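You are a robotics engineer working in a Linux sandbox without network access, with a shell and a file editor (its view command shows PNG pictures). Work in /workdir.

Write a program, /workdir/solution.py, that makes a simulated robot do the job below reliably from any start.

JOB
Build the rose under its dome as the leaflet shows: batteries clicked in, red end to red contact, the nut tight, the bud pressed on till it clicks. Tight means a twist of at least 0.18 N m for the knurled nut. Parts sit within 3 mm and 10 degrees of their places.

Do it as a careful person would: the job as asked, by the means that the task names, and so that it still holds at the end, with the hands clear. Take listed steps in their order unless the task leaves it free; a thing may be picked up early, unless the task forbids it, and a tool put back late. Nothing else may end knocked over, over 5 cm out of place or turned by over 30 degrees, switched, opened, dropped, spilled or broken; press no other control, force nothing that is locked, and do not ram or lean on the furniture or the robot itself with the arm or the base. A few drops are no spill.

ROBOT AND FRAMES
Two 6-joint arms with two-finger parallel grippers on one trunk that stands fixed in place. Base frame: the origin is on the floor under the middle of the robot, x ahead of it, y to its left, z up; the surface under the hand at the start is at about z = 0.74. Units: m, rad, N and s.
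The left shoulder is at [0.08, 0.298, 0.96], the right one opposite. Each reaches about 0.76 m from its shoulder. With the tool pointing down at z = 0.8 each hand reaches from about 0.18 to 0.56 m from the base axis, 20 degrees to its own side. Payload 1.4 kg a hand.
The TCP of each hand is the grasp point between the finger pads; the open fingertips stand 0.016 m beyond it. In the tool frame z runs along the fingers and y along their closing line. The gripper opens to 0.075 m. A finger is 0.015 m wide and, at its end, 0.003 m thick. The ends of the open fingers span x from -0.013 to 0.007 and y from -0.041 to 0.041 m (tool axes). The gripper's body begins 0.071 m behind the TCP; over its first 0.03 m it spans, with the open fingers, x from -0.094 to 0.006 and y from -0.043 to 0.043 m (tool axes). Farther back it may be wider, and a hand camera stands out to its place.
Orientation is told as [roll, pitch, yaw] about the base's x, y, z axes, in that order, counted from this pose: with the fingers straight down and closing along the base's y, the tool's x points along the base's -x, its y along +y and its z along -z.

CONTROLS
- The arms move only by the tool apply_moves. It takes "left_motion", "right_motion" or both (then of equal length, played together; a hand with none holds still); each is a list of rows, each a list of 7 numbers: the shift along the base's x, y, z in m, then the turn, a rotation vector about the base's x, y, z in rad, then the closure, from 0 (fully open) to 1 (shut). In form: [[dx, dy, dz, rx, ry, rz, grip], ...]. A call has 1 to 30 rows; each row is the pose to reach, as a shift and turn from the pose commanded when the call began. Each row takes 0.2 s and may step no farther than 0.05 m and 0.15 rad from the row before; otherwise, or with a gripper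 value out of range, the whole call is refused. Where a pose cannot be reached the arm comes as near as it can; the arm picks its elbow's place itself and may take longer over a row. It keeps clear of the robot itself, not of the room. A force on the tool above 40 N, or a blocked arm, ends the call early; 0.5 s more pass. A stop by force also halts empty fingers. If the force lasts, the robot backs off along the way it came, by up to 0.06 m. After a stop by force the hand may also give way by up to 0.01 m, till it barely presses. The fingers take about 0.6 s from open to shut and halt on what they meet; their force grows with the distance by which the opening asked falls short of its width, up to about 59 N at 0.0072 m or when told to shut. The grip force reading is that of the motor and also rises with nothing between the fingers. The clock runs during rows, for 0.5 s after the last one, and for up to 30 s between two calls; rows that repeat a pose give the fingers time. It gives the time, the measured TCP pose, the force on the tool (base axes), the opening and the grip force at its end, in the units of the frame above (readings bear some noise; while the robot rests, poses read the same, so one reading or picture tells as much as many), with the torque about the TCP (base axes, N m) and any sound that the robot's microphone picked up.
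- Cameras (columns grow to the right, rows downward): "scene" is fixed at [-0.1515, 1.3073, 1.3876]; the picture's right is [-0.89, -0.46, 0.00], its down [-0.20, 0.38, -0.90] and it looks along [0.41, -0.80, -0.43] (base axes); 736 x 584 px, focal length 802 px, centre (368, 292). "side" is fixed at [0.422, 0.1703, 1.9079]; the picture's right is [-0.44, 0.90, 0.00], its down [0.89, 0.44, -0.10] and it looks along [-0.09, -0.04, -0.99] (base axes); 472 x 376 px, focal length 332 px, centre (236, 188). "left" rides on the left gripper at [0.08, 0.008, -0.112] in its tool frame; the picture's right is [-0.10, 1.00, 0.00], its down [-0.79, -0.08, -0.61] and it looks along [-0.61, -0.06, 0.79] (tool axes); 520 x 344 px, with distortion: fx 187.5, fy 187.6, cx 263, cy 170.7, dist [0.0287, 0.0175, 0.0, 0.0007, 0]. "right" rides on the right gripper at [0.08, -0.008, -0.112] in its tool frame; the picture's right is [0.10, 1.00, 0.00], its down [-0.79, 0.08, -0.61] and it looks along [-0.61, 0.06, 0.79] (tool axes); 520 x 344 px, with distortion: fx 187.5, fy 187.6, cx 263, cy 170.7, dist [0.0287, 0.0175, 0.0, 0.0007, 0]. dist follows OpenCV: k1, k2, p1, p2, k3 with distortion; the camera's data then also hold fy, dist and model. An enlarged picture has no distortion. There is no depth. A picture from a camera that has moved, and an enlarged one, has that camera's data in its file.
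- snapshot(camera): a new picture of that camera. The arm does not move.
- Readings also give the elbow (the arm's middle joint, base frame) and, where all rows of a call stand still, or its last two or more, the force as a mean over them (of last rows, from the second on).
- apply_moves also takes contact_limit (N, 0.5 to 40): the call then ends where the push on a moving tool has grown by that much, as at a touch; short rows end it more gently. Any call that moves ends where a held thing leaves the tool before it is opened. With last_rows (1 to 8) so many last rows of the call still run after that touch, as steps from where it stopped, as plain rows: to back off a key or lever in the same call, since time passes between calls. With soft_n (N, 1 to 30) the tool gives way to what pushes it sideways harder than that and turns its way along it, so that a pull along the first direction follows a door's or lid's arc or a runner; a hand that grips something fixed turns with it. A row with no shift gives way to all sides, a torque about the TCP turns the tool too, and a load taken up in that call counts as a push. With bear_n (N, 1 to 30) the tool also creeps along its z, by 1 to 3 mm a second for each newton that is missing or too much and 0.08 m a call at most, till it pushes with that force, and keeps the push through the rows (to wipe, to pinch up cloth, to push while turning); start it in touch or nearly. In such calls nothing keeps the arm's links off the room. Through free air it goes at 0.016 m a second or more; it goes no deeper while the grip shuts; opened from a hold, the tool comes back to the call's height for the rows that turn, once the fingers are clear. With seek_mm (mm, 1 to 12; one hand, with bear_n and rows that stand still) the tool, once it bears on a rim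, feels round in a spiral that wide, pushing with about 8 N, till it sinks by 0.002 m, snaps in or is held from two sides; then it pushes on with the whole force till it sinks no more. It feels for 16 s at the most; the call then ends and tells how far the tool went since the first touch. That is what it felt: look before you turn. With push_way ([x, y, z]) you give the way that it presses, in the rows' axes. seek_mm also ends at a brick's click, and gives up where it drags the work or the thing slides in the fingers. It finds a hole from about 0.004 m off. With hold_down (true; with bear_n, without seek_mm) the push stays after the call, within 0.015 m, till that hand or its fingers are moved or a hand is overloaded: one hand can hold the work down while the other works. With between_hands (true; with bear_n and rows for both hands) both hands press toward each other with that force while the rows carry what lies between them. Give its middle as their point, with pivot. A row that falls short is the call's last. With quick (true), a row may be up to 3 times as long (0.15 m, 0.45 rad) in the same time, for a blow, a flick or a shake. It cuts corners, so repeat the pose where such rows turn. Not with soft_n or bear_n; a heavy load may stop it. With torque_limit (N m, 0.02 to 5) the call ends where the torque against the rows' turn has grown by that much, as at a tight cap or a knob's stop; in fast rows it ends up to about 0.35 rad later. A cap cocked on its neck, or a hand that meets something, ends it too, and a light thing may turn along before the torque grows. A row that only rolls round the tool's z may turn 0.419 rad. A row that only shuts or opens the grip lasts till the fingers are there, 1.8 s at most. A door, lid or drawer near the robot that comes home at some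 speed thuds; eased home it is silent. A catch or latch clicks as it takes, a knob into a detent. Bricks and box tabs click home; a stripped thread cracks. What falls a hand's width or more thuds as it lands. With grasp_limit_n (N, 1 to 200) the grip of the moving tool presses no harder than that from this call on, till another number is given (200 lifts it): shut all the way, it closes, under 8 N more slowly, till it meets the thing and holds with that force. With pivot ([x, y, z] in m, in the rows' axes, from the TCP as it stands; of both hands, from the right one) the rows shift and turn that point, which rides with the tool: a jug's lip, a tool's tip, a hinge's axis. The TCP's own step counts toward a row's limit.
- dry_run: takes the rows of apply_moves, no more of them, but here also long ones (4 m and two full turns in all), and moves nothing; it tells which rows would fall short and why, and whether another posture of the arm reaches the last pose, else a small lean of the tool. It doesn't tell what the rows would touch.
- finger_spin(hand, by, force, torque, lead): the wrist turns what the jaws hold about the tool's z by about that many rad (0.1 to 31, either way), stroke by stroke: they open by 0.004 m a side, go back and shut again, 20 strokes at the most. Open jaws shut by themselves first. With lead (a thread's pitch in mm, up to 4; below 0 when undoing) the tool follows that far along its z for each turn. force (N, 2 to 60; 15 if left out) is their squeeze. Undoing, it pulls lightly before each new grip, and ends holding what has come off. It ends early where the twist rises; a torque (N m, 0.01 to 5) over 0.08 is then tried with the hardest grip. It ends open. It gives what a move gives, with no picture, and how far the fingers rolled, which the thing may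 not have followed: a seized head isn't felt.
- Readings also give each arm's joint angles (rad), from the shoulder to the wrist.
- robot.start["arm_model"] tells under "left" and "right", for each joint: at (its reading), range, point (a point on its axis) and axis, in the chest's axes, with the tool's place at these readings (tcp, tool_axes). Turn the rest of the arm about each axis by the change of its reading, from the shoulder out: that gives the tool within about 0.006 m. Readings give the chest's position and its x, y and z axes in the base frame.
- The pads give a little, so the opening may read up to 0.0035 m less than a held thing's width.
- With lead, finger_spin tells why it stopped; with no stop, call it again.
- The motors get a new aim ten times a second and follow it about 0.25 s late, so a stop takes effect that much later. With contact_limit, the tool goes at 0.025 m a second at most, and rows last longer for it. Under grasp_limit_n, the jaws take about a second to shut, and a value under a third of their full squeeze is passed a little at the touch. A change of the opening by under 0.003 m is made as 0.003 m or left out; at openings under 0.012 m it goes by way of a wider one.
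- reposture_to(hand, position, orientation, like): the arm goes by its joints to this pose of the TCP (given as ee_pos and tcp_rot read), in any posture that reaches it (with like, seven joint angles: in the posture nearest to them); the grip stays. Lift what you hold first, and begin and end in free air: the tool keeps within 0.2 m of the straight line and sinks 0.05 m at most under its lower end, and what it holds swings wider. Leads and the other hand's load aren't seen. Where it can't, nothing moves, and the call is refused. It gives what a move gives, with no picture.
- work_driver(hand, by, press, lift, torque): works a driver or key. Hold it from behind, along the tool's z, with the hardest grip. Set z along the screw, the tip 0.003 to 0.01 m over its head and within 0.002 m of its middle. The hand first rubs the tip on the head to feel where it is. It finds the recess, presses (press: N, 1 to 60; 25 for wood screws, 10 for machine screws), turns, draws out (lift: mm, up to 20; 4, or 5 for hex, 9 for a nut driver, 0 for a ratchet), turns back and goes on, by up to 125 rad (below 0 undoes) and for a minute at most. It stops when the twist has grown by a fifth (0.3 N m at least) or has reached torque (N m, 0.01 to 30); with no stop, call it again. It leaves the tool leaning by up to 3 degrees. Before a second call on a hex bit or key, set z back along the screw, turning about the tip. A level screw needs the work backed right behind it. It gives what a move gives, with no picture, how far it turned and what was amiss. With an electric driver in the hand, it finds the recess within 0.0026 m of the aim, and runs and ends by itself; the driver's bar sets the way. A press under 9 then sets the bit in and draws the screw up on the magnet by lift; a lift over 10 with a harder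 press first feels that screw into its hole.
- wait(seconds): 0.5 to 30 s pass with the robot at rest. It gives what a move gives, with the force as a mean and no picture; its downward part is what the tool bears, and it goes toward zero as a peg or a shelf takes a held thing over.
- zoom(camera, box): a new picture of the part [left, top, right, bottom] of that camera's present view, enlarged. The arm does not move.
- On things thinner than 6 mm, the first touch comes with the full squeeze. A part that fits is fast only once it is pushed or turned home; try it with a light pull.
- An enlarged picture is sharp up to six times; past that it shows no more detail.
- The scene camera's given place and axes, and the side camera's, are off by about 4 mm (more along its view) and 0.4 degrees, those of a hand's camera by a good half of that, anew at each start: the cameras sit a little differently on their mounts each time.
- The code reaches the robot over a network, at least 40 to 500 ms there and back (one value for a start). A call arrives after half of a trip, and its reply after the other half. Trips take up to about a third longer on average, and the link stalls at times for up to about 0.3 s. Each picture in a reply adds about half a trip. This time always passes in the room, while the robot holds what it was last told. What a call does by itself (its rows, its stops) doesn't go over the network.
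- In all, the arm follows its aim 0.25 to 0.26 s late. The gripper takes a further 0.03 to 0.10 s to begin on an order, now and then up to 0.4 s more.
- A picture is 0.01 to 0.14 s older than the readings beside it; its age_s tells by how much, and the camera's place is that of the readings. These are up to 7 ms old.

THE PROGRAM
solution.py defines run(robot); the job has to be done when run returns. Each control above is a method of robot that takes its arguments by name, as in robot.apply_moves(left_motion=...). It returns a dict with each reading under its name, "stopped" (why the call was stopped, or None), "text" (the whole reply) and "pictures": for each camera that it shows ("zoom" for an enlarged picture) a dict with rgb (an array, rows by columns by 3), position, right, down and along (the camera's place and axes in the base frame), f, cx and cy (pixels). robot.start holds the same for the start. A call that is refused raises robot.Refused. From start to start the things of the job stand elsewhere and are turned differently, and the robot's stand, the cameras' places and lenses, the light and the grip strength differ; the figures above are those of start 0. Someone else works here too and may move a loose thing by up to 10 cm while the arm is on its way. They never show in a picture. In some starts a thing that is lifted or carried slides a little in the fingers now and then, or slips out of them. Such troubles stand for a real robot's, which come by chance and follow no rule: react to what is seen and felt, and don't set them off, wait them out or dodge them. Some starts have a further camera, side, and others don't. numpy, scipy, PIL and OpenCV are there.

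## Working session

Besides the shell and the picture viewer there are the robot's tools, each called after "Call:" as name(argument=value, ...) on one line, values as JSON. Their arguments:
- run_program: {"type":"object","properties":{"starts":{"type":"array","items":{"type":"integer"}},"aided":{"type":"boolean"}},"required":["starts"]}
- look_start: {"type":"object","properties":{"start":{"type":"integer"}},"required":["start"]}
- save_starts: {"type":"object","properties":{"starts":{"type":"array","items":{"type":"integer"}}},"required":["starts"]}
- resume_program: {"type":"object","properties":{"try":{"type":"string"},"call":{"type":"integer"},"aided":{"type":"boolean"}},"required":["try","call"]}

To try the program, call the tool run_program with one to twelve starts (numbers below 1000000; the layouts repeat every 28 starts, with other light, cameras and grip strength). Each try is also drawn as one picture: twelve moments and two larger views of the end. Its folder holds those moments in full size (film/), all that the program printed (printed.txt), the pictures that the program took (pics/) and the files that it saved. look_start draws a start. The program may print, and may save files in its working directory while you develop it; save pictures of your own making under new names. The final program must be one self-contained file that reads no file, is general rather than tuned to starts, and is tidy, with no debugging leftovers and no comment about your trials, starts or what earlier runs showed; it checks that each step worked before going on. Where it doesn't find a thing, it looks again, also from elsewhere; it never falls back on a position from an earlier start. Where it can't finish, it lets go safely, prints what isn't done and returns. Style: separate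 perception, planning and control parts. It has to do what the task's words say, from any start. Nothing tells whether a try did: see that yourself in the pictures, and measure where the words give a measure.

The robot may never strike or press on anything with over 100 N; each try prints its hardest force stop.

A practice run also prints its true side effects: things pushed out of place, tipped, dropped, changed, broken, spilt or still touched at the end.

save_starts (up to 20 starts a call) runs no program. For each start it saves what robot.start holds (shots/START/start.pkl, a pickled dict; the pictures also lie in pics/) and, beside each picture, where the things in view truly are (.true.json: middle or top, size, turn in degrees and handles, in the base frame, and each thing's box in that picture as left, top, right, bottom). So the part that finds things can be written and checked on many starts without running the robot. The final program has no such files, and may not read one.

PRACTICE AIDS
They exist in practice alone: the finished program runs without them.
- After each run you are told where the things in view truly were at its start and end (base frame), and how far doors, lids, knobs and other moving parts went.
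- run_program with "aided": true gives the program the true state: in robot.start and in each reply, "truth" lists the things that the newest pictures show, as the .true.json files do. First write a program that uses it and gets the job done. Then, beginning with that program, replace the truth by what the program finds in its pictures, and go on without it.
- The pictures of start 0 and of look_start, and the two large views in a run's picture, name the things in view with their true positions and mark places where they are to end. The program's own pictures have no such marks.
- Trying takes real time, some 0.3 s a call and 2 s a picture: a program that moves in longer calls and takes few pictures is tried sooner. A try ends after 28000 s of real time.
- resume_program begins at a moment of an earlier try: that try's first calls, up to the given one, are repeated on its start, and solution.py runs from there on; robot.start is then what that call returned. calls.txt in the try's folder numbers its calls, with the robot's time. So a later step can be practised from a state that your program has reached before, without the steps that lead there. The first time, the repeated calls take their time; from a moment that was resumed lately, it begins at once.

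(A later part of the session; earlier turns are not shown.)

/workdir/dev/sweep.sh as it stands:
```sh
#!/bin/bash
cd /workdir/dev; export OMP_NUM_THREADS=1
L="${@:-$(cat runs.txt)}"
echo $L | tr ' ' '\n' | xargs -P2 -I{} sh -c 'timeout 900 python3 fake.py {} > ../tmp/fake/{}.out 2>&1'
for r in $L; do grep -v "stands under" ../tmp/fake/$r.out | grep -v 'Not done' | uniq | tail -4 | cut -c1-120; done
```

View /workdir/tmp/a.jpg

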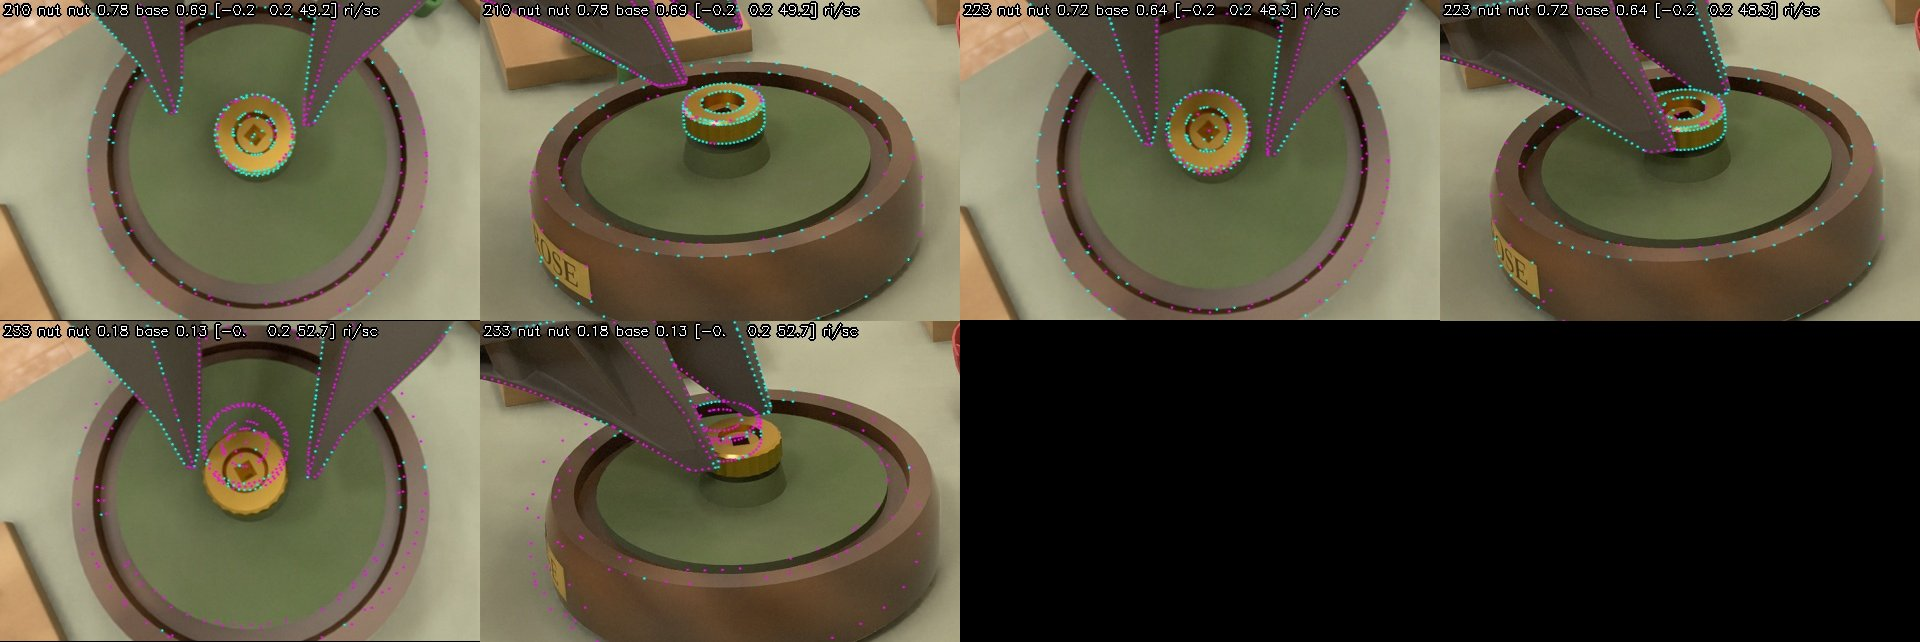

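```bash
cd /workdir/runs; sed -n '/===== small ring/,$p' 033_start35/notes.txt | grep -v "regain\|refit" | cut -c1-150 | head -48; echo; sed -n '/===== small ring/,$p' 033_start36/notes.txt | grep -v "regain\|refit" | cut -c1-150 | head -22
```

```text
[828] ===== small ring t=1144
[829] PLAN bud left 4.4 26.3 w 15.5 None
[832] before pick bud 0.84 d[0.5 -0.4 -1.8 1deg] le/sc
[833] at grasp [-1.4 0.7 0.7] elbow 1.13
[834] shut 15.3 54.8
[837] hold bud 0.77 d[-0.2 0.1 -2.3 1deg] le/sc
[841] PLAN bud left 4.1 21.8 w 17.0 None
[844] before pick bud 0.84 d[-3.1 0.9 -0.5 0deg] le/sc
[845] at grasp [-1.1 1.4 0.7] elbow 2.24
[846] shut 14.7 54.9
[849] hold bud 0.75 d[-0.0 0.2 0.9 2deg] le/sc
[849] seat 1.0 70.3 0.0
[853] aim bud 0.71 d[-0.7 -0.1 2.3 3deg] stem 0.00 d[-0.1 0.1 0.1 0deg] le/sc
[853] hover [-1.8 -0.5 24. ]
[858] lowered [0. 0. 0.] [0.7 0. 9.6] [-0.3 -0. 0.8] 5.0
[863] raw [0.2 0.1 0.9]
[863] CHECK bud 0.87 d[0.2 0.1 0.1 0deg] stem 0.00 d[0.0 0.4 0.1 1deg] [0.2 0.1 0. ] 0 le/sc/si
[863] poke left 0.1 31.0
[866] before press bud 0.87 d[0.1 0.1 -0.2 1deg] le/sc
[868] on top [0.1 0.0 0.5 0deg]
[873] raw [1.1 0.7 0.8]
[873] CHECK bud 0.86 d[0.8 0.5 0.1 3deg] stem 0.00 d[-0.3 -0.1 -0.1 3deg] [1.1 0.7 0. ] 3 le/sc
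[873] TROUBLE it does not click
[878] raw [1.2 0.6 0.8]
[878] CHECK bud 0.86 d[0.1 -0.0 -0.0 0deg] stem 0.00 d[-0.0 -0.1 -0.0 1deg] [1.2 0.6 0. ] 3 le/sc
[878] poke left 0.1 31.0
[881] before press bud 0.86 d[-0.0 0.1 -0.0 0deg] le/sc
[883] on top [-0.4 0.2 0.0 0deg]
[885] snap 16 [508. 100.2 910.3] False 77.3
[887] snap 21 [505.2 98.1 903.8] False 98.9
[891] raw [ 0.9 0.5 -0. ]
[891] CHECK bud 0.44 d[-0.2 -0.3 -0.8 6deg] stem 0.00 d[0.6 -2.5 -0.1 3deg] [ 0.9 0.5 -0. ] 7 le/sc
[906] raw [1.8 0.6 0.1]
[906] CHECK bud 0.10 d[0.7 -0.2 -0.6 4deg] stem 0.03 d[1.9 -0.9 -0.1 4deg] [1.8 0.6 0. ] 4 le/le/ri/ri/sc/si
[906] audit bud 0.10 354
[906] audit small ring 0.20 110
[906] audit large ring 0.74 95
[906] audit back petal 0.85 483
[906] audit left petal 0.82 457
[906] audit right petal 0.67 373
[906] audit front petal 0.75 420
[906] audit calyx 0.64 182
[906] audit right leaf 0.87 219
[906] audit left leaf 0.74 191
[906] audit front leaf 0.57 158
[906] audit stem 0.57 43
[906] audit nut 0.54 55
[906] audit cover 0.82 212

[703] ===== small ring t=1093
[704] PLAN bud left 4.0 14.9 w 15.5 None
[707] before pick bud 0.75 d[-0.2 0.5 -1.2 1deg] le/sc
[708] at grasp [0.1 0.9 1.5] elbow 1.76
[709] shut 15.5 58.0
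[712] hold bud 0.58 d[-0.7 0.1 -1.7 0deg] le/sc
[712] stage [453. 278.3 748.6]
[716] PLAN bud left 4.0 13.0 w 15.5 None
[719] before pick bud 0.84 d[-3.8 0.2 -1.4 2deg] le/sc
[720] at grasp [0.1 0.3 2.4] elbow 1.86
[722] at grasp [-0.8 1.1 -1.1] elbow 1.86
[723] shut 15.5 58.5
[726] hold bud 0.72 d[-0.1 -0.1 -0.7 0deg] le/sc
[726] stage [453. 278.3 748.6]
[729] PLAN bud left 4.0 13.0 w 15.5 None
[732] before pick bud 0.87 d[-2.0 1.0 -1.4 2deg] le/sc
[733] at grasp [ 0.1 -1.3 0.7] elbow 1.85
[734] shut 15.5 57.9
[737] hold bud 0.74 d[1.3 -0.1 -1.3 1deg] le/sc
[737] stage [453. 278.3 748.6]
[740] PLAN bud left 4.0 13.0 w 15.5 None
[743] before pick bud 0.86 d[-3.2 1.4 -1.3 2deg] le/sc
```

```bash
cd /workdir; cat src/grasps.py
```

```text
from functools import lru_cache
import itertools
import cv2
import numpy as np
from geometry import *
from shapes import *
from robotshape import *
from collision import *

# ----------------------------------------------------------------------------
# Ways to hold each kind of part.
# ----------------------------------------------------------------------------
STANDOFF = 0.045
TIP = np.array([0.9 * MM, 0, FINGERTIP])


def backed(tools, distance):
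    """Tool poses drawn back along their fingers."""
    return tools @ pose(-distance * UP)


class Grasp:
    """A tool pose in the part's frame; settled is where it is once the part has swivelled into line with the pads."""

    def __init__(self, kind, transform, width, cost=0.0, settled=None, gaps=(7, 4.5, 2.8), places=True, passes=False):
        self.kind, self.pose, self.width, self.cost = kind, transform, width, cost
        self.settled = transform if settled is None else settled
        self.places, self.passes = places, passes
        self.openings = [min(width + 2 * gap * MM, FULL_OPENING) for gap in gaps]

    @lru_cache(4096)
    def fits(self, opening):
        """Whether the fingers get round the part at this opening, and shut on it where they should."""
        if not opening:
            return True
        part = own_surface(self.kind)
        coming = moved(np.array([backed(self.pose, back) for back in (0, 0.01, 0.025)]), hand_balls(round(opening, 3)))
        shut = moved(self.settled, hand_balls(round(self.width + 3 * MM, 3)))
        return part.room(coming, 2 * MM).min() > 1.5 * MM and part.room(shut, 2 * MM) > 0.6 * MM


@lru_cache
def own_surface(kind):
    return Obstacles([surface(kind.mesh, np.eye(4))])


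def pinch(centre, closing, approach, depth):
    """The tool pose with the fingertips this many millimetres beyond a point."""
    return pose(np.asarray(centre) * MM, frame(approach, closing)) @ at(0.45 * depth - 0.9, 0, depth - FINGERTIP / MM)


def on_pad(across, along):
    """Whether places, counted from the middle of a finger's end, lie on its face."""
    return (across < 5.3 * MM) & (across > 0.9 * along - 5.3 * MM) & (along <= 0)


def squared_up(kind, tool):
    """The tool pose near this one at which the fingers shut furthest on a thin part, and the width between them."""
    slopes = np.stack(np.meshgrid(*[np.linspace(-0.4, 0.4, 33)] * 2), -1).reshape(-1, 2)
    for _ in range(2):
        points = apply(inverse(tool), kind.mesh.scatter(MM)[0]) - TIP
        points = points[on_pad(points[:, 0], points[:, 2])]
        middle = points.mean(0)
        sides = points[:, 1] - slopes @ (points - middle)[:, [0, 2]].T
        highs, lows = (sides + 0.05 * points[:, 2]).max(1), (sides - 0.05 * points[:, 2]).min(1)
        best = (highs - lows).argmin()
        centre = TIP + (middle[0], (highs + lows)[best] / 2, middle[2])
        tool = tool @ pose(centre, rotation([-slopes[best, 1], 0, slopes[best, 0]])) @ pose(-centre * (1, 0, 1))
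    return tool, (highs - lows)[best]


def across_axis(kind, width, spots, tilts, yaws=(0,), **options):
    """Pinches across the part's axis; spots are (height, depth) in order of merit, tilt 0 comes from the top."""
    return [Grasp(kind, at(yaw=yaw) @ at(z=height, pitch=tilt) @ pinch((0, 0, 0), Y_AXIS, -UP, depth), width * MM,
                  0.15 * rank, **options)
            for (rank, (height, depth)), tilt, yaw in itertools.product(enumerate(spots), tilts, yaws)]


def tab_pinches():
    """A petal is light and swivels into line when its tab is pinched askew."""
    grasps = []
    for straight in across_axis(PETAL, 4, [(-6, 4), (-6, 2.2)], range(-180, 180, 15), (0, 180)):
        for twist, roll in itertools.product(range(-30, 31, 15), (-18, 0, 18)):
            askew = at(z=13) @ at(yaw=twist, roll=roll) @ at(z=-13)
            grasps.append(Grasp(PETAL, straight.pose @ askew, 4 * MM, straight.cost + (twist / 35) ** 2 + (roll / 25) ** 2,
                                straight.pose, (8, 5.5, 3.5), places=False))
    return grasps


def edge_pinches():
    """Across a petal's whole width."""
    edge = petal_wall(0.7, 1.0)
    straight = [Grasp(PETAL, at(edge[0], 0, edge[2]) @ at(yaw=yaw, pitch=tilt) @ pinch((0, 0, 0), Y_AXIS, -UP, depth),
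                      44 * MM, 1.2 + 0.2 * (depth < 4), places=False)
                for yaw in (0, 180) for tilt in range(-180, 180, 15) for depth in (5, 2.5)]
    return straight


def wall_pinches():
    grasps = []
    for up, across, slant, side in itertools.product((0.75, 0.86), (0, -0.35, 0.35, -0.65, 0.65), range(-80, 81, 20), (1, -1)):
        centre, higher, beside = petal_wall(np.array([0, 0.01, 0]) + up, np.array([0, 0, 0.01]) + across)
        normal = unit(np.cross(beside - centre, higher - centre))
        approach = rotation(normal * slant * DEG) @ (np.cross(normal, np.cross(normal, UP)))
        tool, width = squared_up(PETAL, pinch(centre, side * normal, approach, 4))
        if width < 4.5 * MM:
            grasps.append(Grasp(PETAL, tool, width + 0.5 * MM, 100 * width + 0.3 * (slant / 80) ** 2, gaps=(6, 4), passes=True))
    return grasps


def blade_pinches():
    slope = at(35, 0, 20, pitch=-10)
    pinches = [squared_up(LEAF, slope @ at(yaw=yaw) @ pinch((0, 0, 0), side * UP, -X_AXIS, 3))
               for yaw in range(-100, 101, 20) for side in (1, -1)]
    return [Grasp(LEAF, tool, width + 0.5 * MM, 0.5 + 100 * width, passes=True) for tool, width in pinches]


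def pokes(kind):
    """The fingertips' lower edges set on a part's top, which is the origin; they stand astride the bud's point."""
    width, depth, most = (11, 3, 40) if kind is BUD else (0, 0, 70)
    return [Grasp(kind, at(z=-depth, pitch=tilt) @ pinch((0, 0, 0), Y_AXIS, -UP, 0) @ at(np.clip(tilt / 8, -4, 4)), width * MM)
            for tilt in range(-most, most + 1, 10)]


@lru_cache
def grasps_of(kind):
    every, upper = range(-180, 180, 15), range(-120, 121, 12)
    sideways = [tilt * side for tilt in range(30, 151, 12) for side in (1, -1)]
    return {
        BATTERY: lambda: across_axis(kind, 14, [(0, 4.5), (0, 3.2), (0, 2)], sideways),
        COVER: lambda: across_axis(kind, 32, [(10.5, 5), (12, 5), (14, 5)], range(-60, 61, 10)),
        NUT: lambda: across_axis(kind, 31, [(6.5, 5), (8, 5), (9.5, 5), (10, 4)], every),
        STEM: lambda: across_axis(kind, 6, [(70, 9), (90, 8), (70, 3)], upper),
        LEAF: lambda: blade_pinches() + across_axis(kind, 14, [(7, 4.5), (10, 4.5), (12.5, 4)], every,
                                                    [yaw + side for yaw in range(-45, 46, 15) for side in (0, 180)]),
        CALYX: lambda: across_axis(kind, 39, [(14, 6), (17, 5)], every, range(0, 90, 15)),
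        PETAL: lambda: tab_pinches() + edge_pinches() + wall_pinches(),
        LARGE_RING: lambda: across_axis(kind, 53, [(33, 5.5), (34.5, 4)], upper, gaps=(7, 4.5)),
        SMALL_RING: lambda: across_axis(kind, 36, [(29.5, 4)], upper, gaps=(7, 4.5)),
        BUD: lambda: (across_axis(kind, 17, [(25.5, 4), (26.5, 4)], upper, passes=True)
                      + across_axis(kind, 15.5, [(10, 4), (8, 4), (7, 2.5)], sideways, places=False)),
        DOME: lambda: across_axis(kind, 23.6, [(175, 9)], range(-90, 91, 10), gaps=(10, 7)),
    }[kind]()


# ----------------------------------------------------------------------------
# Makeshift holds on a part that lies badly, for the attitudes that the arm can take there.
# ----------------------------------------------------------------------------
CELL = 1.25 * MM
DISCS = [cv2.getStructuringElement(cv2.MORPH_ELLIPSE, (size, size)) for size in (5, 9)]
PAD = np.uint8(on_pad(*np.meshgrid(np.arange(-21, 5) * CELL, np.arange(-18, 1) * CELL)))


def tips_drop(matrix, width):
    """How far the lowest corner of the fingers' ends lies under the point between them."""
    return 5.3 * MM * abs(matrix[2, 0]) + (width / 2 + 2.4 * MM) * abs(matrix[2, 1])


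def snatches(kind, part, matrices):
    """Pinches at the places where the width between the fingers changes least with an error in their place."""
    middle, grasps = apply(part, kind.mesh.middle), []
    points = apply(part, kind.mesh.scatter(max(1.1 * MM, kind.mesh.radius / 35))[0]) - middle
    half = int(kind.mesh.radius / CELL) + 10
    across, along = np.meshgrid(*[np.arange(-half, half + 1) * CELL] * 2)
    for matrix in matrices:
        local = points @ matrix
        cells = tuple(np.round(local[:, [2, 0]].T / CELL).astype(int) + half)
        sides = np.full((2, *across.shape), -1, np.float32)
        for side, way in zip(sides, (1, -1)):
            np.maximum.at(side, cells, np.float32(way * local[:, 1]))
            side[:] = cv2.dilate(side, PAD, anchor=(21, 18))
        width, tips = sides.sum(0), np.stack([across, (sides[0] - sides[1]) / 2, along], -1)
        near_loss, far_loss = (width - cv2.erode(width, disc) for disc in DISCS)
        cost = (0.4 * near_loss + 0.15 * np.minimum(far_loss, 6 * MM)) / MM + 12 * np.hypot(across, along)
        lowest_corner = tips @ matrix[2] - tips_drop(matrix, width + 6 * MM)
        cost[(width < 0) | (width > 0.062) | (near_loss > 1.6 * MM) | (lowest_corner < points[:, 2].min() + 1.2 * MM)] = np.inf
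        for _ in range(4):
            cell = np.unravel_index(cost.argmin(), cost.shape)
            pinched = local[on_pad(*(local - tips[cell] - (0, 0, CELL / 2))[:, [0, 2]].T)]
            if cost[cell] == np.inf or not len(pinched):
                break
            touches = [pinched[way * pinched[:, 1] > (way * pinched[:, 1]).max() - 0.5 * MM].mean(0) for way in (1, -1)]
            slant = (np.linalg.norm((touches[0] - touches[1])[[0, 2]]) - 2 * MM) / (width[cell] + 4 * MM)
            if slant < 0.55:
                tool = pose(middle + matrix @ (tips[cell] - TIP), matrix)
                grasps.append(Grasp(kind, inverse(part) @ tool, max(float(width[cell]), 2 * MM),
                                    cost[cell] + 5 * max(0, slant) ** 2, places=False))
            cost[np.hypot(across - across[cell], along - along[cell]) < 7 * MM] = np.inf
    return grasps


def holds_down(kind, part, matrices):
    """The shut fingertips set on the low, open places of a flat part."""
    points, grasps = apply(part, kind.mesh.scatter(4 * MM)[0]), []
    outline = cv2.convexHull(np.float32(points[:, :2]))
    depths = np.array([cv2.pointPolygonTest(outline, np.float32(point[:2]), True) for point in points])
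    spots = np.flatnonzero((depths > 7 * MM) & (points[:, 2] < points[:, 2].min() + 6 * MM))
    for matrix, spot in zip(matrices, itertools.cycle(spots)):
        tool = inverse(part) @ pose(points[spot] + (tips_drop(matrix, 0) + MM) * UP - matrix @ TIP, matrix)
        if own_surface(kind).room(moved(shifted(tool, 3 * MM * part[2, :3]), hand_balls(0.0))) > 0.5 * MM:
            grasps.append(Grasp(kind, tool, 0.0, 100 * (depths.max() - depths[spot]), gaps=(0,)))
    return grasps
```

```bash
cd /workdir; wc -l src/*.py; cat dev/smoke.sh; cat dev/summary.sh; cat src/job.py
```

```text
    84 src/armmodel.py
   221 src/bench.py
   220 src/calibration.py
    74 src/cameras.py
   152 src/collision.py
    54 src/colours.py
   247 src/control.py
   224 src/fitter.py
   179 src/fitting.py
   106 src/geometry.py
   202 src/grasps.py
   262 src/job.py
   100 src/kinematics.py
    56 src/leaflet.py
   104 src/meshes.py
   429 src/planner.py
    51 src/robotshape.py
   131 src/scout.py
   126 src/screwing.py
   164 src/shapes.py
   151 src/sight.py
   242 src/skills.py
   245 src/spotting.py
    69 src/survey.py
   126 src/views.py
  4019 total
#!/bin/bash
# replays a recorded survey with fresh code, then dry-runs the whole job
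cd /workdir/dev; export OMP_NUM_THREADS=1
rm -f ../tmp/lay/J011_start0.pkl; timeout 500 ./sweep.sh 011_start0 011_start1; python3 build.py ../tmp/built.py
#!/bin/bash
# per run: troubles and counts
for d in /workdir/runs/$1_*; do echo "$(basename $d): $(grep -c lowered $d/notes.txt) lowerings, $(grep -c 'at grasp' $d/notes.txt) approaches, $(grep -c 'before handover' $d/notes.txt) handovers, $(grep -c ' stage ' $d/notes.txt) stagings, $(grep -c ' moved ' $d/notes.txt) moved, dome $(grep -A1 ' raw ' $d/notes.txt | grep 'CHECK dome' | tail -1 | sed 's/.*\] \[/[/')"; grep TROUBLE $d/notes.txt | cut -c1-90 | uniq -f1 -c | sed 's/ *//' | tr '\n' '|'; echo; done
import collections
import cv2
import numpy as np
from geometry import *
from kinematics import *
from shapes import *
from calibration import *
from control import *
from cameras import *
from leaflet import *
from planner import *
from survey import *
from sight import *
from skills import *
from fitter import *
from screwing import *
from scout import *

# ----------------------------------------------------------------------------
# The leaflet's steps in turn, each checked and tried again if need be.
# ----------------------------------------------------------------------------
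TRIES = 7
SETBACKS = (Trouble, ArithmeticError, LookupError, ValueError, cv2.error)


class Job:
    def __init__(self, robot):
        calibration = Calibration()
        self.rig, self.models = Rig(robot, calibration.arms), calibration.arms
        cameras = Cameras(self.rig, calibration)
        self.bench = first_look(self.rig, cameras)
        self.sight = Sight(self.rig, cameras, self.bench)
        self.hands = Hands(self.rig, self.sight, self.bench)
        self.scout = Scout(self.hands)
        self.fitted, self.done, self.strays = {}, set(), []

    def planner(self, thing, step):
        return Planner(self.models, self.bench, thing, step)

    def on_base(self, thing):
        return np.linalg.norm((thing.middle - self.bench.of(BASE)[0].middle)[:2]) < 0.07

    def fell_home(self, step, thing):
        """Whether a part that was lost over the base is seen in or just off its seat; it is then booked as it lies."""
        base = self.bench.of(BASE)[0]
        seats, lost = step.seat @ thing.kind.turns, thing.pose
        thing.place = seats[turn_angles(base.pose @ seats, lost).argmin()]
        thing.put_on(self.bench.of(step.target)[0], base.pose @ thing.place)
        self.fitted[step.name] = thing
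        look, seated = self.inspect(step, self.scout.views_of_base())
        if not seated:
            self.unfit(step.name, thing.holder.pose @ look.links[thing].pose if look.agreement(thing) > LIKELY else lost)
        return look.agreement(thing) > LIKELY

    def take_stock(self, step):
        """Finds again whatever has been moved or lost, and what is needed for a step."""
        self.strays += [thing for thing in self.scout.moved_things() if thing not in self.strays]
        while self.strays:
            thing = self.strays.pop()
            if thing in self.bench.things and thing.holder is None and not (
                    thing.kind is step.kind and step.name not in self.fitted and self.on_base(thing) and self.fell_home(step, thing)):
                self.scout.search(thing.kind, thing.middle)
        for needed in (BASE, step.kind):
            if self.bench.lacks(needed) and not self.scout.search(needed):
                raise Trouble(f"the {needed.name} is not to be found")

    def plan_pick(self, step):
        """The planner of the handiest part for a step, and its move. One that lies amiss on the base comes first.

        Proper grasps go before makeshift ones and those before dragging, until they have failed twice.
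        """
        things = [thing for thing in self.bench.of(step.kind) if thing.holder is None]
        planners = [self.planner(thing, step) for thing in list(filter(self.on_base, things)) or things]
        ways = [Planner.pick, Planner.snatch, Planner.drag]
        for rank in range(len(ways)):
            plans = [(planner, move) for planner in planners
                     if (move := ways[(rank + len(planner.thing.failures) // 2) % len(ways)](planner, planner.thing.pose))]
            if plans:
                return min(plans, key=lambda plan: plan[1].cost + len(plan[0].thing.failures))
        raise Trouble(f"no hand can pick up the {step.kind.name}")

    def pick_up(self, step):
        for _ in range(6):
            planner, move = self.plan_pick(step)
            thing, spin = planner.thing, inverse(planner.thing.pose) @ move.part
            note("PLAN", step.name, move.hand, "%.1f" % move.cost, np.arccos(-move.tool[2, 2]) / DEG + 1, "w", move.grasp.width, "makeshift" * (move.grasp not in planner.grasps), move.shift)  # dev
            thing.failures += (move.tool,)
            look = self.hands.approach(thing, move)
            confirmed = planner.confirm(move, thing.pose @ spin)
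            if confirmed and move.shift is None:
                return self.hands.pick(thing, confirmed, look, max(LIFT, step.entry * self.on_base(thing)))
            if confirmed:
                self.hands.drag(thing, confirmed, look, move.shift)
        raise Trouble(f"there is no room for the fingers at the {step.kind.name}")

    def fetch(self, step):
        """Gets a part into a hand that can seat it; gives the part and that hand's move."""
        for _ in range(7):
            if not any(map(self.hands.load, HANDS)):
                self.pick_up(step)
            thing = next(filter(None, map(self.hands.load, HANDS)))
            planner, hand, held = self.planner(thing, step), thing.holder.hand, self.hands.held(thing)
            if move := planner.seat(hand, held):
                note("seat", "%.1f" % move.cost, np.arccos(-move.tool[2, 2]) / DEG + 1, move.release)  # dev
                return thing, move
            if move := planner.handover(hand, held):
                self.hands.hand_over(thing, move)
            elif move := planner.stage(hand, held):
                note("stage", move.part[:3, 3])  # dev
                self.hands.set_down(thing, move)
            elif move := planner.turn_over(hand, held):
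                note("turn over")  # dev
                self.hands.hand_over(thing, move)
            else:
                self.put_away(step)
        raise Trouble(f"no hand can seat the {step.name}")

    def inspect(self, step, views):
        """Looks for a part in and above its seat; gives the look, and whether it has the part in the seat."""
        thing = self.fitted[step.name]
        seat = inverse(thing.holder.place) @ thing.place
        higher = [shifted(seat, height * UP) for height in np.arange(6 * MM, step.mouth + 6 * MM, 6 * MM)]
        doubts = {**neighbour_doubts(self.bench, thing.holder, thing.middle), thing: loose(thing.kind, 2.5 * MM, 4 * DEG)}
        look = self.sight.locate(views, thing, doubts, higher)
        found = look.links[thing].pose
        miss = apply(found, thing.kind.mesh.middle) - apply(seat, thing.kind.mesh.middle)
        note("raw", miss)  # dev
        miss[2] -= np.clip(miss[2], 0, 0 if thing.clicked else step.leeway)
        near = np.linalg.norm(miss[:2]) < step.tolerance and abs(miss[2]) < 3.5 * MM
        lean = turn_angles(found, seat) if thing.kind.symmetry in (1, 4) else np.arccos(min(1, found[:3, 2] @ seat[:3, 2]))
        note("CHECK", look, thing, thing.holder, miss, "%.0f" % (lean / DEG))  # dev
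        return look, look.agreement(thing) > LIKELY and near and lean < 10 * DEG

    def unfit(self, name, transform):
        """Counts a part as loose again."""
        thing = self.fitted.pop(name)
        thing.put_on(None, transform)
        thing.clicked = False
        self.done.discard(name)
        return thing

    def audit(self, views):
        """Strikes off the parts that these views show to be gone from their seats."""
        for name, thing in reversed(list(self.fitted.items())):
            look = self.sight.examine(views, built_doubts(thing))
            share, count = look.fit.agreement(look.links[thing])
            note("audit", name, "%.2f" % share, count)  # dev
            if share < 0.25 and count > 150 and not any(other.holder is thing for other in self.fitted.values()):
                self.strays.append(self.unfit(name, thing.pose))

    def check(self, step, hand):
        """Makes sure that a part that was let go is in its seat; one that is seen nowhere else is taken to be."""
        thing = self.fitted[step.name]
        marks, points = marks_on(thing), box(thing.middle, thing.kind.mesh.radius + 0.01)
        look, seated = self.inspect(step, self.sight.pictures(hand, marks, points, 2))
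        if not seated:
            views = self.scout.views_round(marks, box(thing.middle, thing.kind.mesh.radius + 0.03), 2)
            look, seated = self.inspect(step, views)
        if seated:
            look.adopt()
        elif look.agreement(thing) > LIKELY:
            self.unfit(step.name, thing.holder.pose @ look.links[thing].pose)
        else:
            self.audit(views)
            if step.name in self.fitted and self.scout.lies_elsewhere(thing):
                self.bench.things.remove(self.unfit(step.name, thing.pose))
        if step.name not in self.fitted:
            raise Trouble("it is not in its seat")

    def recover(self, step):
        """Gets the hands clear after trouble, and finds out whether they still hold anything."""
        for hand in HANDS:
            thing = self.hands.load(hand)
            if thing:
                self.hands.rise(hand, 0.04)
            self.rig.regain(hand)
            if thing and not self.hands.check_hold(thing):
                self.put_away(step)
                raise Missing(thing)

    def put_away(self, step):
        for thing in filter(None, map(self.hands.load, HANDS)):
            move = self.planner(thing, step).put_away(thing.holder.hand, self.hands.held(thing), thing.pose)
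            if move:
                self.hands.set_down(thing, move)

    def click_in(self, step):
        thing = self.fitted[step.name]
        move = self.planner(thing, step).poke()
        if not move:
            raise Trouble("no hand can press it home")
        note("poke", move.hand, "%.1f" % move.cost, np.arccos(-move.tool[2, 2]) / DEG + 1)  # dev
        press_home(self.hands, thing, move)
        self.check(step, move.hand)
        if not thing.clicked:
            raise Trouble("it does not click")

    def carry_out(self, step):
        hand = HANDS[0]
        if step.name not in self.fitted:
            thing, move = self.fetch(step)
            hand = move.hand
            (Covering if step.kind is DOME else Insertion)(self.hands, thing, step, self.bench.of(step.target)[0], move).run()
            self.fitted[step.name] = thing
        self.check(step, hand)
        if step.kind is NUT:
            Screwing(self.hands, self.fitted[step.name], self.bench.of(BASE)[0]).run()
        if step.clicks and not self.fitted[step.name].clicked:
            self.click_in(step)
        self.done.add(step.name)
        self.rig.clicked = False

    def steps_left(self):
        return [step for step in STEPS if step.name not in self.done]

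    def next_step(self):
        steps = self.steps_left()
        alike = [step for step in steps if step.kind is steps[0].kind]
        begun = [step for step in alike if step.name in self.fitted]
        if begun:
            return begun[0]
        if steps[0].kind in IN_ANY_ORDER and self.bench.of(BASE):
            return hardest_first(self.models, self.bench, alike)[0]
        return steps[0]

    def stand_down(self, step):
        """Sets down what is held and takes the hands clear."""
        for action in (lambda: self.put_away(step), *[lambda hand=hand: self.hands.park(hand) for hand in HANDS]):
            try:
                action()
            except SETBACKS as trouble:
                print(trouble)

    def run(self):
        failures, step, troubled = collections.Counter(), None, False
        while self.steps_left() and max(failures.values(), default=0) < TRIES:
            try:
                if troubled:
                    self.recover(step)
                step = self.next_step()
                self.take_stock(step)
                self.carry_out(step)
                troubled = False
                checkpoint(self, step)  # dev
            except SETBACKS as trouble:
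                print(f"{step.name}: {trouble}")
                isinstance(trouble, Trouble) or print(__import__("traceback").format_exc())  # dev
                note("TROUBLE", str(trouble))  # dev
                self.strays += [trouble.thing] if isinstance(trouble, Missing) else []
                failures[step.name] += 1
                troubled = True
        self.stand_down(step)
        left = [step.name for step in self.steps_left()]
        print("Not done: " + ", ".join(left) if left else "The rose stands under its dome.")


def checkpoint(job, step):  # dev
    pass  # dev


def run(robot):
    Job(robot).run()
```

```bash
cd /workdir; cat src/screwing.py src/fitter.py
```

```text
import numpy as np
from geometry import *
from kinematics import *
from armmodel import *
from shapes import *
from control import *
from collision import *
from grasps import *
from planner import *
from sight import *
from skills import *

# ----------------------------------------------------------------------------
# Turning the nut down its post.
# ----------------------------------------------------------------------------
SWEEP_STEP = 5
NUT_OPENING, NUT_SEAT, NUT_TRAVEL, NUT_PITCH = np.array([43, 44.6, 4.4, 1.5]) * MM
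HOLDING_PUSH, AMPLE_TWIST = 19, 0.38


def spun(tool, centre, angles):
    """A tool pose turned clockwise about an upright axis by each of these angles."""
    return np.array([pose(centre) @ turn(UP, -angle) @ pose(-centre) @ tool for angle in angles])


class Screwing:
    def __init__(self, hands, nut, base):
        self.hands, self.rig, self.sight, self.nut, self.base = hands, hands.rig, hands.sight, nut, base
        self.friction = 0.0

    def open_ways(self, hand, tools):
        """Which of these poses the hand can take with the fingers open."""
        model = self.rig.arms[hand].model
        obstacles = Obstacles.of([thing.shape for thing in self.hands.bench.things if thing is not self.nut])
        joints = model.solve(tools)
        free = (model.slack(joints) > 0.08) & (model.slack(model.solve(backed(tools, 0.03))) > 0.02)
        if free.any():
            balls = arm_balls(model, joints[free], NUT_OPENING, fine=False)
            free[free] = (obstacles.room(balls, 5 * MM) > 0.5 * MM) & (table_room(balls) > 5 * MM)
        return free

    def best_stroke(self):
        """The hand, the grasp at the start of a stroke and the stroke's angle."""
        strokes, angles = [], np.arange(0, 360, SWEEP_STEP) * DEG
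        upright = pose(self.nut.pose[:3, 3])
        for hand in HANDS:
            for grasp in across_axis(NUT, 31, [(7.5, 5)], range(-60, 61, 10)):
                tools = spun(upright @ grasp.pose, self.nut.middle, angles)
                free = np.tile(self.open_ways(hand, tools), 2)
                lengths = [np.argmin(np.r_[free[first:], False]) - 1 for first in range(len(angles))]
                strokes.append((hand, inverse(upright) @ tools[np.argmax(lengths)], max(lengths) * SWEEP_STEP * DEG))
        return max(strokes, key=lambda stroke: stroke[2] - 0.5 * stroke[1][2, 2])

    def look(self, hand):
        views = self.sight.pictures(hand, marks_on(self.nut), box(self.base.middle, 0.08))
        look = self.sight.examine(views, {self.base: STANDING, self.nut: spread([0.25 * MM, 0.25 * MM, 2 * MM], [DEG, DEG, 1e-4])})
        note("nut", look, self.nut, self.base, look.links[self.nut].pose[:3, 3])  # dev
        if look.agreement(self.nut) < 0.4:
            raise Trouble("the nut is not seen on its post")
        return look.adopt()

    def twist(self, arm):
        """The torque with which the nut resists being turned clockwise, less what the joints' friction adds."""
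        lever = arm.pose[:3, 3] - self.nut.middle
        return self.rig.reply[arm.hand + "_torque"][2] + np.cross(lever, self.rig.reply[arm.hand + "_force"])[2] - self.friction

    def idle(self, arm, start, stroke):
        """Learns what twist is read while the open fingers go round the nut."""
        twists = []
        for angle in np.array([1, 2, 3]) / 3 * min(stroke, 36 * DEG):
            self.swing(arm, start, [angle], 0)
            twists.append(self.twist(arm))
        note("idle", *["%.2f" % twist for twist in twists])  # dev
        self.friction = max(np.mean(twists), 0.04)
        self.swing(arm, start, np.linspace(angle, 0, 9), 0)

    def swing(self, arm, start, angles, push):
        """Takes the tool through these turns from the start, pushing down with this force."""
        path = arm.paced(arm.model.solve(spun(start, self.nut.middle, angles)), 1.0)
        self.rig.play({arm.hand: arm.commands(path, -push * UP)})

    def tighten(self, arm, stroke):
        """Turns in small steps while the push keeps the base from spinning; gives the angle and the greatest twist."""
        start, done, twists = arm.pose, 0.0, [0.0]
        self.rig.play({arm.hand: arm.commands([arm.joints] * 4, np.linspace(0.25, 1, 4)[:, None] * -HOLDING_PUSH * UP)})
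        while done < stroke and max(twists) < AMPLE_TWIST:
            step = min((15 if done > 30 * DEG and max(twists) < 0.1 else 5) * DEG, stroke - done + 1e-6)
            tools = spun(start, self.nut.middle, done + step * np.array([0.5, 1, 1]))
            self.rig.play({arm.hand: arm.commands(arm.model.solve(tools), -HOLDING_PUSH * UP)})
            done += step
            twists.append(self.twist(arm))
            slide = difference(arm.pose, tools[-1])[:3]
            note("turned %.0f twist %.2f" % (done / DEG, twists[-1]), slide, arm.width)  # dev
            if np.linalg.norm(slide) > 6 * MM or sum(twist > 0.15 for twist in twists) > 9:
                break
        self.rig.play({arm.hand: arm.commands([arm.joints] * 3, np.array([[0.6], [0.3], [0]]) * -HOLDING_PUSH * UP)})
        return done, max(twists)

    def run(self):
        """Runs the nut down stroke by stroke, until it has withstood enough twist in more than one grip."""
        hand, grasp, stroke = self.best_stroke()
        note("stroke", hand, stroke / DEG, np.arccos(-grasp[2, 2]) / DEG + 1)  # dev
        if stroke < 15 * DEG:
            raise Trouble("no hand can turn the nut")
        arm, twists, free = self.rig.arms[hand], [], NUT_TRAVEL
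        self.hands.reach(hand, backed(pose(self.nut.pose[:3, 3]) @ grasp, 0.03), NUT_OPENING)
        for _ in range(int(12 * np.pi / stroke) + 5):
            goal = self.look(hand).correction(arm) @ pose(self.nut.pose[:3, 3]) @ grasp
            self.rig.glide(hand, goal)
            if not self.friction:
                self.idle(arm, goal, stroke)
            self.rig.trim(hand, goal, FINGERTIP * UP, 1.5 * MM)
            self.rig.shut(hand)
            done = min(stroke, (min(free, self.nut.local[2, 3] - NUT_SEAT) - 0.6 * MM) / NUT_PITCH * 2 * np.pi)
            if done > stroke / 2:
                free -= done * NUT_PITCH / (2 * np.pi)
                self.swing(arm, arm.pose, np.linspace(0, done, 40)[1:], 4)
                note("swung %.0f twist %.2f" % (done / DEG, self.twist(arm)))  # dev
            else:
                done, twist = self.tighten(arm, stroke)
                twists.append(twist)
            self.rig.open_to(hand, NUT_OPENING)
            if sum(twist > 0.27 for twist in twists) >= 2 or sum(twist > 0.2 for twist in twists) >= 4:
                return self.hands.let_go(hand, self.nut, NUT_OPENING)
            self.swing(arm, goal, np.linspace(done, 0, 40), 0)
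        raise Trouble("the nut does not get tight")
from contextlib import suppress
import numpy as np
from scipy.special import expit
from geometry import *
from shapes import *
from control import *
from planner import *
from sight import *
from skills import *

# ----------------------------------------------------------------------------
# Putting a held part in its seat.
# ----------------------------------------------------------------------------
SNAP_FORCES, MOST_GIVE = (16, 21), 0.1


class Groping:
    """Where a hole may lie against where it was seen, given the places at which the part did not go in."""

    SPOTS = np.stack(np.meshgrid(*[np.linspace(-4, 4, 25)] * 2, [0]), -1).reshape(-1, 3) * MM

    def __init__(self, play):
        self.finds = lambda offsets: expit((play - np.linalg.norm(offsets, axis=-1)) / (0.25 * MM))
        self.chances = (1 + (self.SPOTS ** 2).sum(1) / (1.5 * MM) ** 2) ** -2.5

    def failed(self, offset):
        self.chances *= 1 - 0.85 * self.finds(self.SPOTS - offset * (1, 1, 0))

    def best(self):
        return self.SPOTS[(self.finds(self.SPOTS[:, None] - self.SPOTS) @ self.chances).argmax()]


def snap(rig, hand, goal):
    """Presses down at the goal until a click is heard, harder if need be and if the arm is stiff enough."""
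    for force in SNAP_FORCES:
        if not rig.clicked and rig.arms[hand].give(-force * UP) < MOST_GIVE:
            with suppress(Trouble):
                pressed = rig.press(hand, goal(), -force * UP)
                note("snap", force, pressed[:3, 3], rig.clicked, rig.arms[hand].give(-force * UP))  # dev


def press_home(hands, thing, move):
    """Presses a part that lies on its seat home with the fingertips."""
    rig, sight, hand, arm, planned = hands.rig, hands.sight, move.hand, hands.arms[move.hand], thing.top
    hands.reach(hand, arm.eased(shifted(move.tool, 0.025 * UP)), move.grasp.width)
    hands.watch(hand, marks_on(thing))
    views = sight.pictures(hand, marks_on(thing), box(thing.top, thing.kind.mesh.radius + 0.015), 2)
    look = sight.examine(views, {**neighbour_doubts(hands.bench, thing.holder, thing.middle), thing: loose(thing.kind, MM, 2 * DEG)})
    note("before press", look, thing)  # dev
    if look.agreement(thing) < POSSIBLE:
        raise Trouble(f"the {thing.kind.name} is not seen on its seat")
    goal = look.adopt().correction(arm) @ shifted(move.tool, thing.top - planned)
    rig.glide(hand, shifted(goal, 7 * MM * UP))
    rig.trim(hand, shifted(goal, 7 * MM * UP), FINGERTIP * UP, 1.5 * MM)
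    rig.glide(hand, shifted(goal, -MM * UP))
    note("on top", difference(arm.pose, goal))  # dev
    snap(rig, hand, lambda: shifted(goal, min(0, arm.pose[2, 3] - goal[2, 3]) * UP))
    thing.clicked = rig.clicked
    if thing.clicked:
        thing.local = inverse(thing.holder.place) @ thing.place
    hands.let_go(hand, thing, move.grasp.width and 20 * MM)


class Insertion:
    """One try at seating the part that a hand holds; offsets count from the seat, in the axes of what takes it."""

    def __init__(self, hands, thing, step, target, move):
        self.hands, self.rig, self.sight = hands, hands.rig, hands.sight
        self.thing, self.step, self.target, self.move = thing, step, target, move
        self.arm, self.hand = thing.holder, move.hand
        self.base = hands.bench.of(BASE)[0]
        self.seat = inverse(self.base.pose @ target.place) @ move.part
        self.socket, self.aside = target.pose, np.zeros(3)
        points = apply(move.part, thing.kind.mesh.points)
        self.foot = apply(inverse(move.part), points[points[:, 2] < points[:, 2].min() + MM].mean(0))

    @property
    def tip(self):
        return apply(self.thing.local, self.foot)

    @property
    def offset(self):
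        """Where the part's foot is against its seat."""
        return apply(inverse(self.socket) @ self.arm.pose, self.tip) - apply(self.seat, self.foot)

    def at_height(self, height):
        """The tool's pose with the part's foot so high over the seat; the part stays upright though its socket leans."""
        part = self.socket @ shifted(self.seat, self.aside + height * UP)
        foot = pose(apply(part, self.foot))
        upright = foot @ pose(matrix=rotation(np.cross(self.socket[:3, 2], UP))) @ inverse(foot) @ part
        return self.arm.eased(upright @ inverse(self.thing.local), self.tip)

    def pictures(self, seat):
        marks = marks_on(self.thing, 0.025)
        return self.sight.pictures(self.hand, marks, np.vstack([box(marks.mean(0), 0.03), marks, box(seat, 0.01)]), 2)

    def aim(self):
        """Looks at the part over its seat."""
        seat = apply(self.target.pose @ self.seat, self.foot)
        doubts = {**neighbour_doubts(self.hands.bench, self.target, seat), self.thing: loose(self.thing.kind, 1.5 * MM, 3 * DEG)}
        look = self.sight.locate(self.pictures(seat), self.thing, doubts, swung(self.thing))
        note("aim", look, self.thing, self.target)  # dev
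        if look.agreement(self.thing) < POSSIBLE:
            raise Trouble(f"the {self.thing.kind.name} is not seen in the fingers")
        if look.agreement(self.base) < POSSIBLE and self.target is self.base:
            raise Missing(self.base)
        look.adopt()
        self.socket = look.correction(self.arm) @ self.target.pose

    def hover(self):
        over = self.step.sighting
        self.rig.glide(self.hand, self.at_height(over))
        self.hands.watch(self.hand, marks_on(self.thing, 0.025))
        for _ in range(3):
            self.aim()
            note("hover", self.offset)  # dev
            if np.linalg.norm(self.offset[:2]) < 3 * MM and turn_angles(self.arm.pose, self.at_height(over)) < 4 * DEG:
                return
            self.rig.glide(self.hand, self.at_height(over))

    def enter(self):
        """Lowers the part until it is in the mouth."""
        step, groping = self.step, Groping(self.step.play)
        for attempt in range(10):
            self.aside = groping.best()
            over = self.at_height(step.mouth + 3 * MM)
            self.rig.glide(self.hand, over)
            self.rig.trim(self.hand, over, self.tip, max(0.8 * step.play, MM))
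            start = self.offset
            self.rig.glide(self.hand, self.at_height(step.inside - 4 * MM), speed=0.06)
            note("lowered", self.aside, start, self.offset, step.mouth)  # dev
            if self.offset[2] > step.inside:
                self.rig.press(self.hand, self.arm.pose, -5 * UP)
                note("pushed", self.offset, self.rig.clicked)  # dev
            if self.offset[2] < step.inside:
                self.aside = self.offset * (1, 1, 0)
                return
            groping.failed((start + self.aside) / 2)
            self.rig.glide(self.hand, self.at_height(step.sighting))
            self.aim()
        raise Trouble(f"the {step.name} does not go in")

    def lower(self):
        self.rig.glide(self.hand, self.at_height(self.move.release - 2 * MM), speed=0.15)
        note("down", self.offset, self.move.release)  # dev
        if self.offset[2] > self.move.release + 2.5 * MM:
            self.rig.press(self.hand, self.arm.pose, -5 * UP)
            note("pushed", self.offset)  # dev

    def release(self):
        """Lets the part go; it stays as high as it is if its step has leeway for that."""
        self.thing.place, self.thing.clicked = self.target.place @ self.seat, self.step.clicks and self.rig.clicked
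        height = 0 if self.thing.clicked else np.clip(self.offset[2], 0, self.step.leeway)
        self.thing.put_on(self.target, self.target.pose @ shifted(self.seat, height * UP))
        self.hands.let_go(self.hand, self.thing, self.move.opening)

    def run(self):
        self.hands.reach(self.hand, self.at_height(self.step.entry))
        self.rig.clicked = False
        try:
            self.hover()
            self.enter()
            if self.step.clicks and self.move.release < 3 * MM:
                snap(self.rig, self.hand, lambda: self.at_height(self.offset[2]))
            elif self.thing.kind is not NUT:
                self.lower()
        except Trouble:
            self.rig.glide(self.hand, self.at_height(self.step.entry))
            raise
        self.release()


class Covering(Insertion):
    """The dome hangs far below the fingers, must pass the rose, and is not centred by its groove."""

    def pictures(self, seat):
        marks = marks_on(self.thing)
        return self.sight.pictures(self.hand, marks, np.vstack([marks, box(seat, 0.08)[[0, 1, 3, 4]]]), 3)

    def steer(self, height):
        """Moves the dome to a height and makes up for its miss in the moves to come; tells how far aside it is."""
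        self.rig.glide(self.hand, self.at_height(height), speed=0.15)
        miss = self.offset - height * UP
        note("steer", height, self.aside, miss)  # dev
        self.aside -= 0.6 * np.clip(miss, -4 * MM, 4 * MM)
        return np.linalg.norm(miss[:2])

    def hover(self):
        self.hands.post(OTHER[self.hand], marks_on(self.base) + 0.06 * UP, [self.sight.eye("scene")])
        self.aim()
        for height in (self.step.entry - 8 * MM, 0.11, 0.07, 0.025):
            for _ in range(3):
                if self.steer(height) < 4.5 * MM:
                    break
        self.aim()

    def let_down(self, within):
        """Lets the dome down in short stages; tells whether it is then seen to hang so near the middle of its groove."""
        height, last = 15 * MM, 2 * MM
        for _ in range(10):
            aside = self.steer(height)
            if height < self.step.mouth and self.offset[2] > height + 2.8 * MM:
                return False
            if height == last and aside < within:
                self.aim()
                note("hangs", self.offset)  # dev
                if np.linalg.norm(self.offset[:2]) < within + 0.2 * MM and self.offset[2] < self.step.inside:
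                    return True
            elif aside < 2.4 * MM:
                height = max(last, height - 5.5 * MM)
        return False

    def enter(self):
        aside = self.aside
        for within in np.linspace(1.2, 2, 5) * MM:
            self.aside = aside.copy()
            if self.let_down(within):
                return
            self.rig.glide(self.hand, self.at_height(15 * MM), speed=0.15)
            self.aim()
        raise Trouble("the dome does not go into its groove")

    def lower(self):
        pass
```

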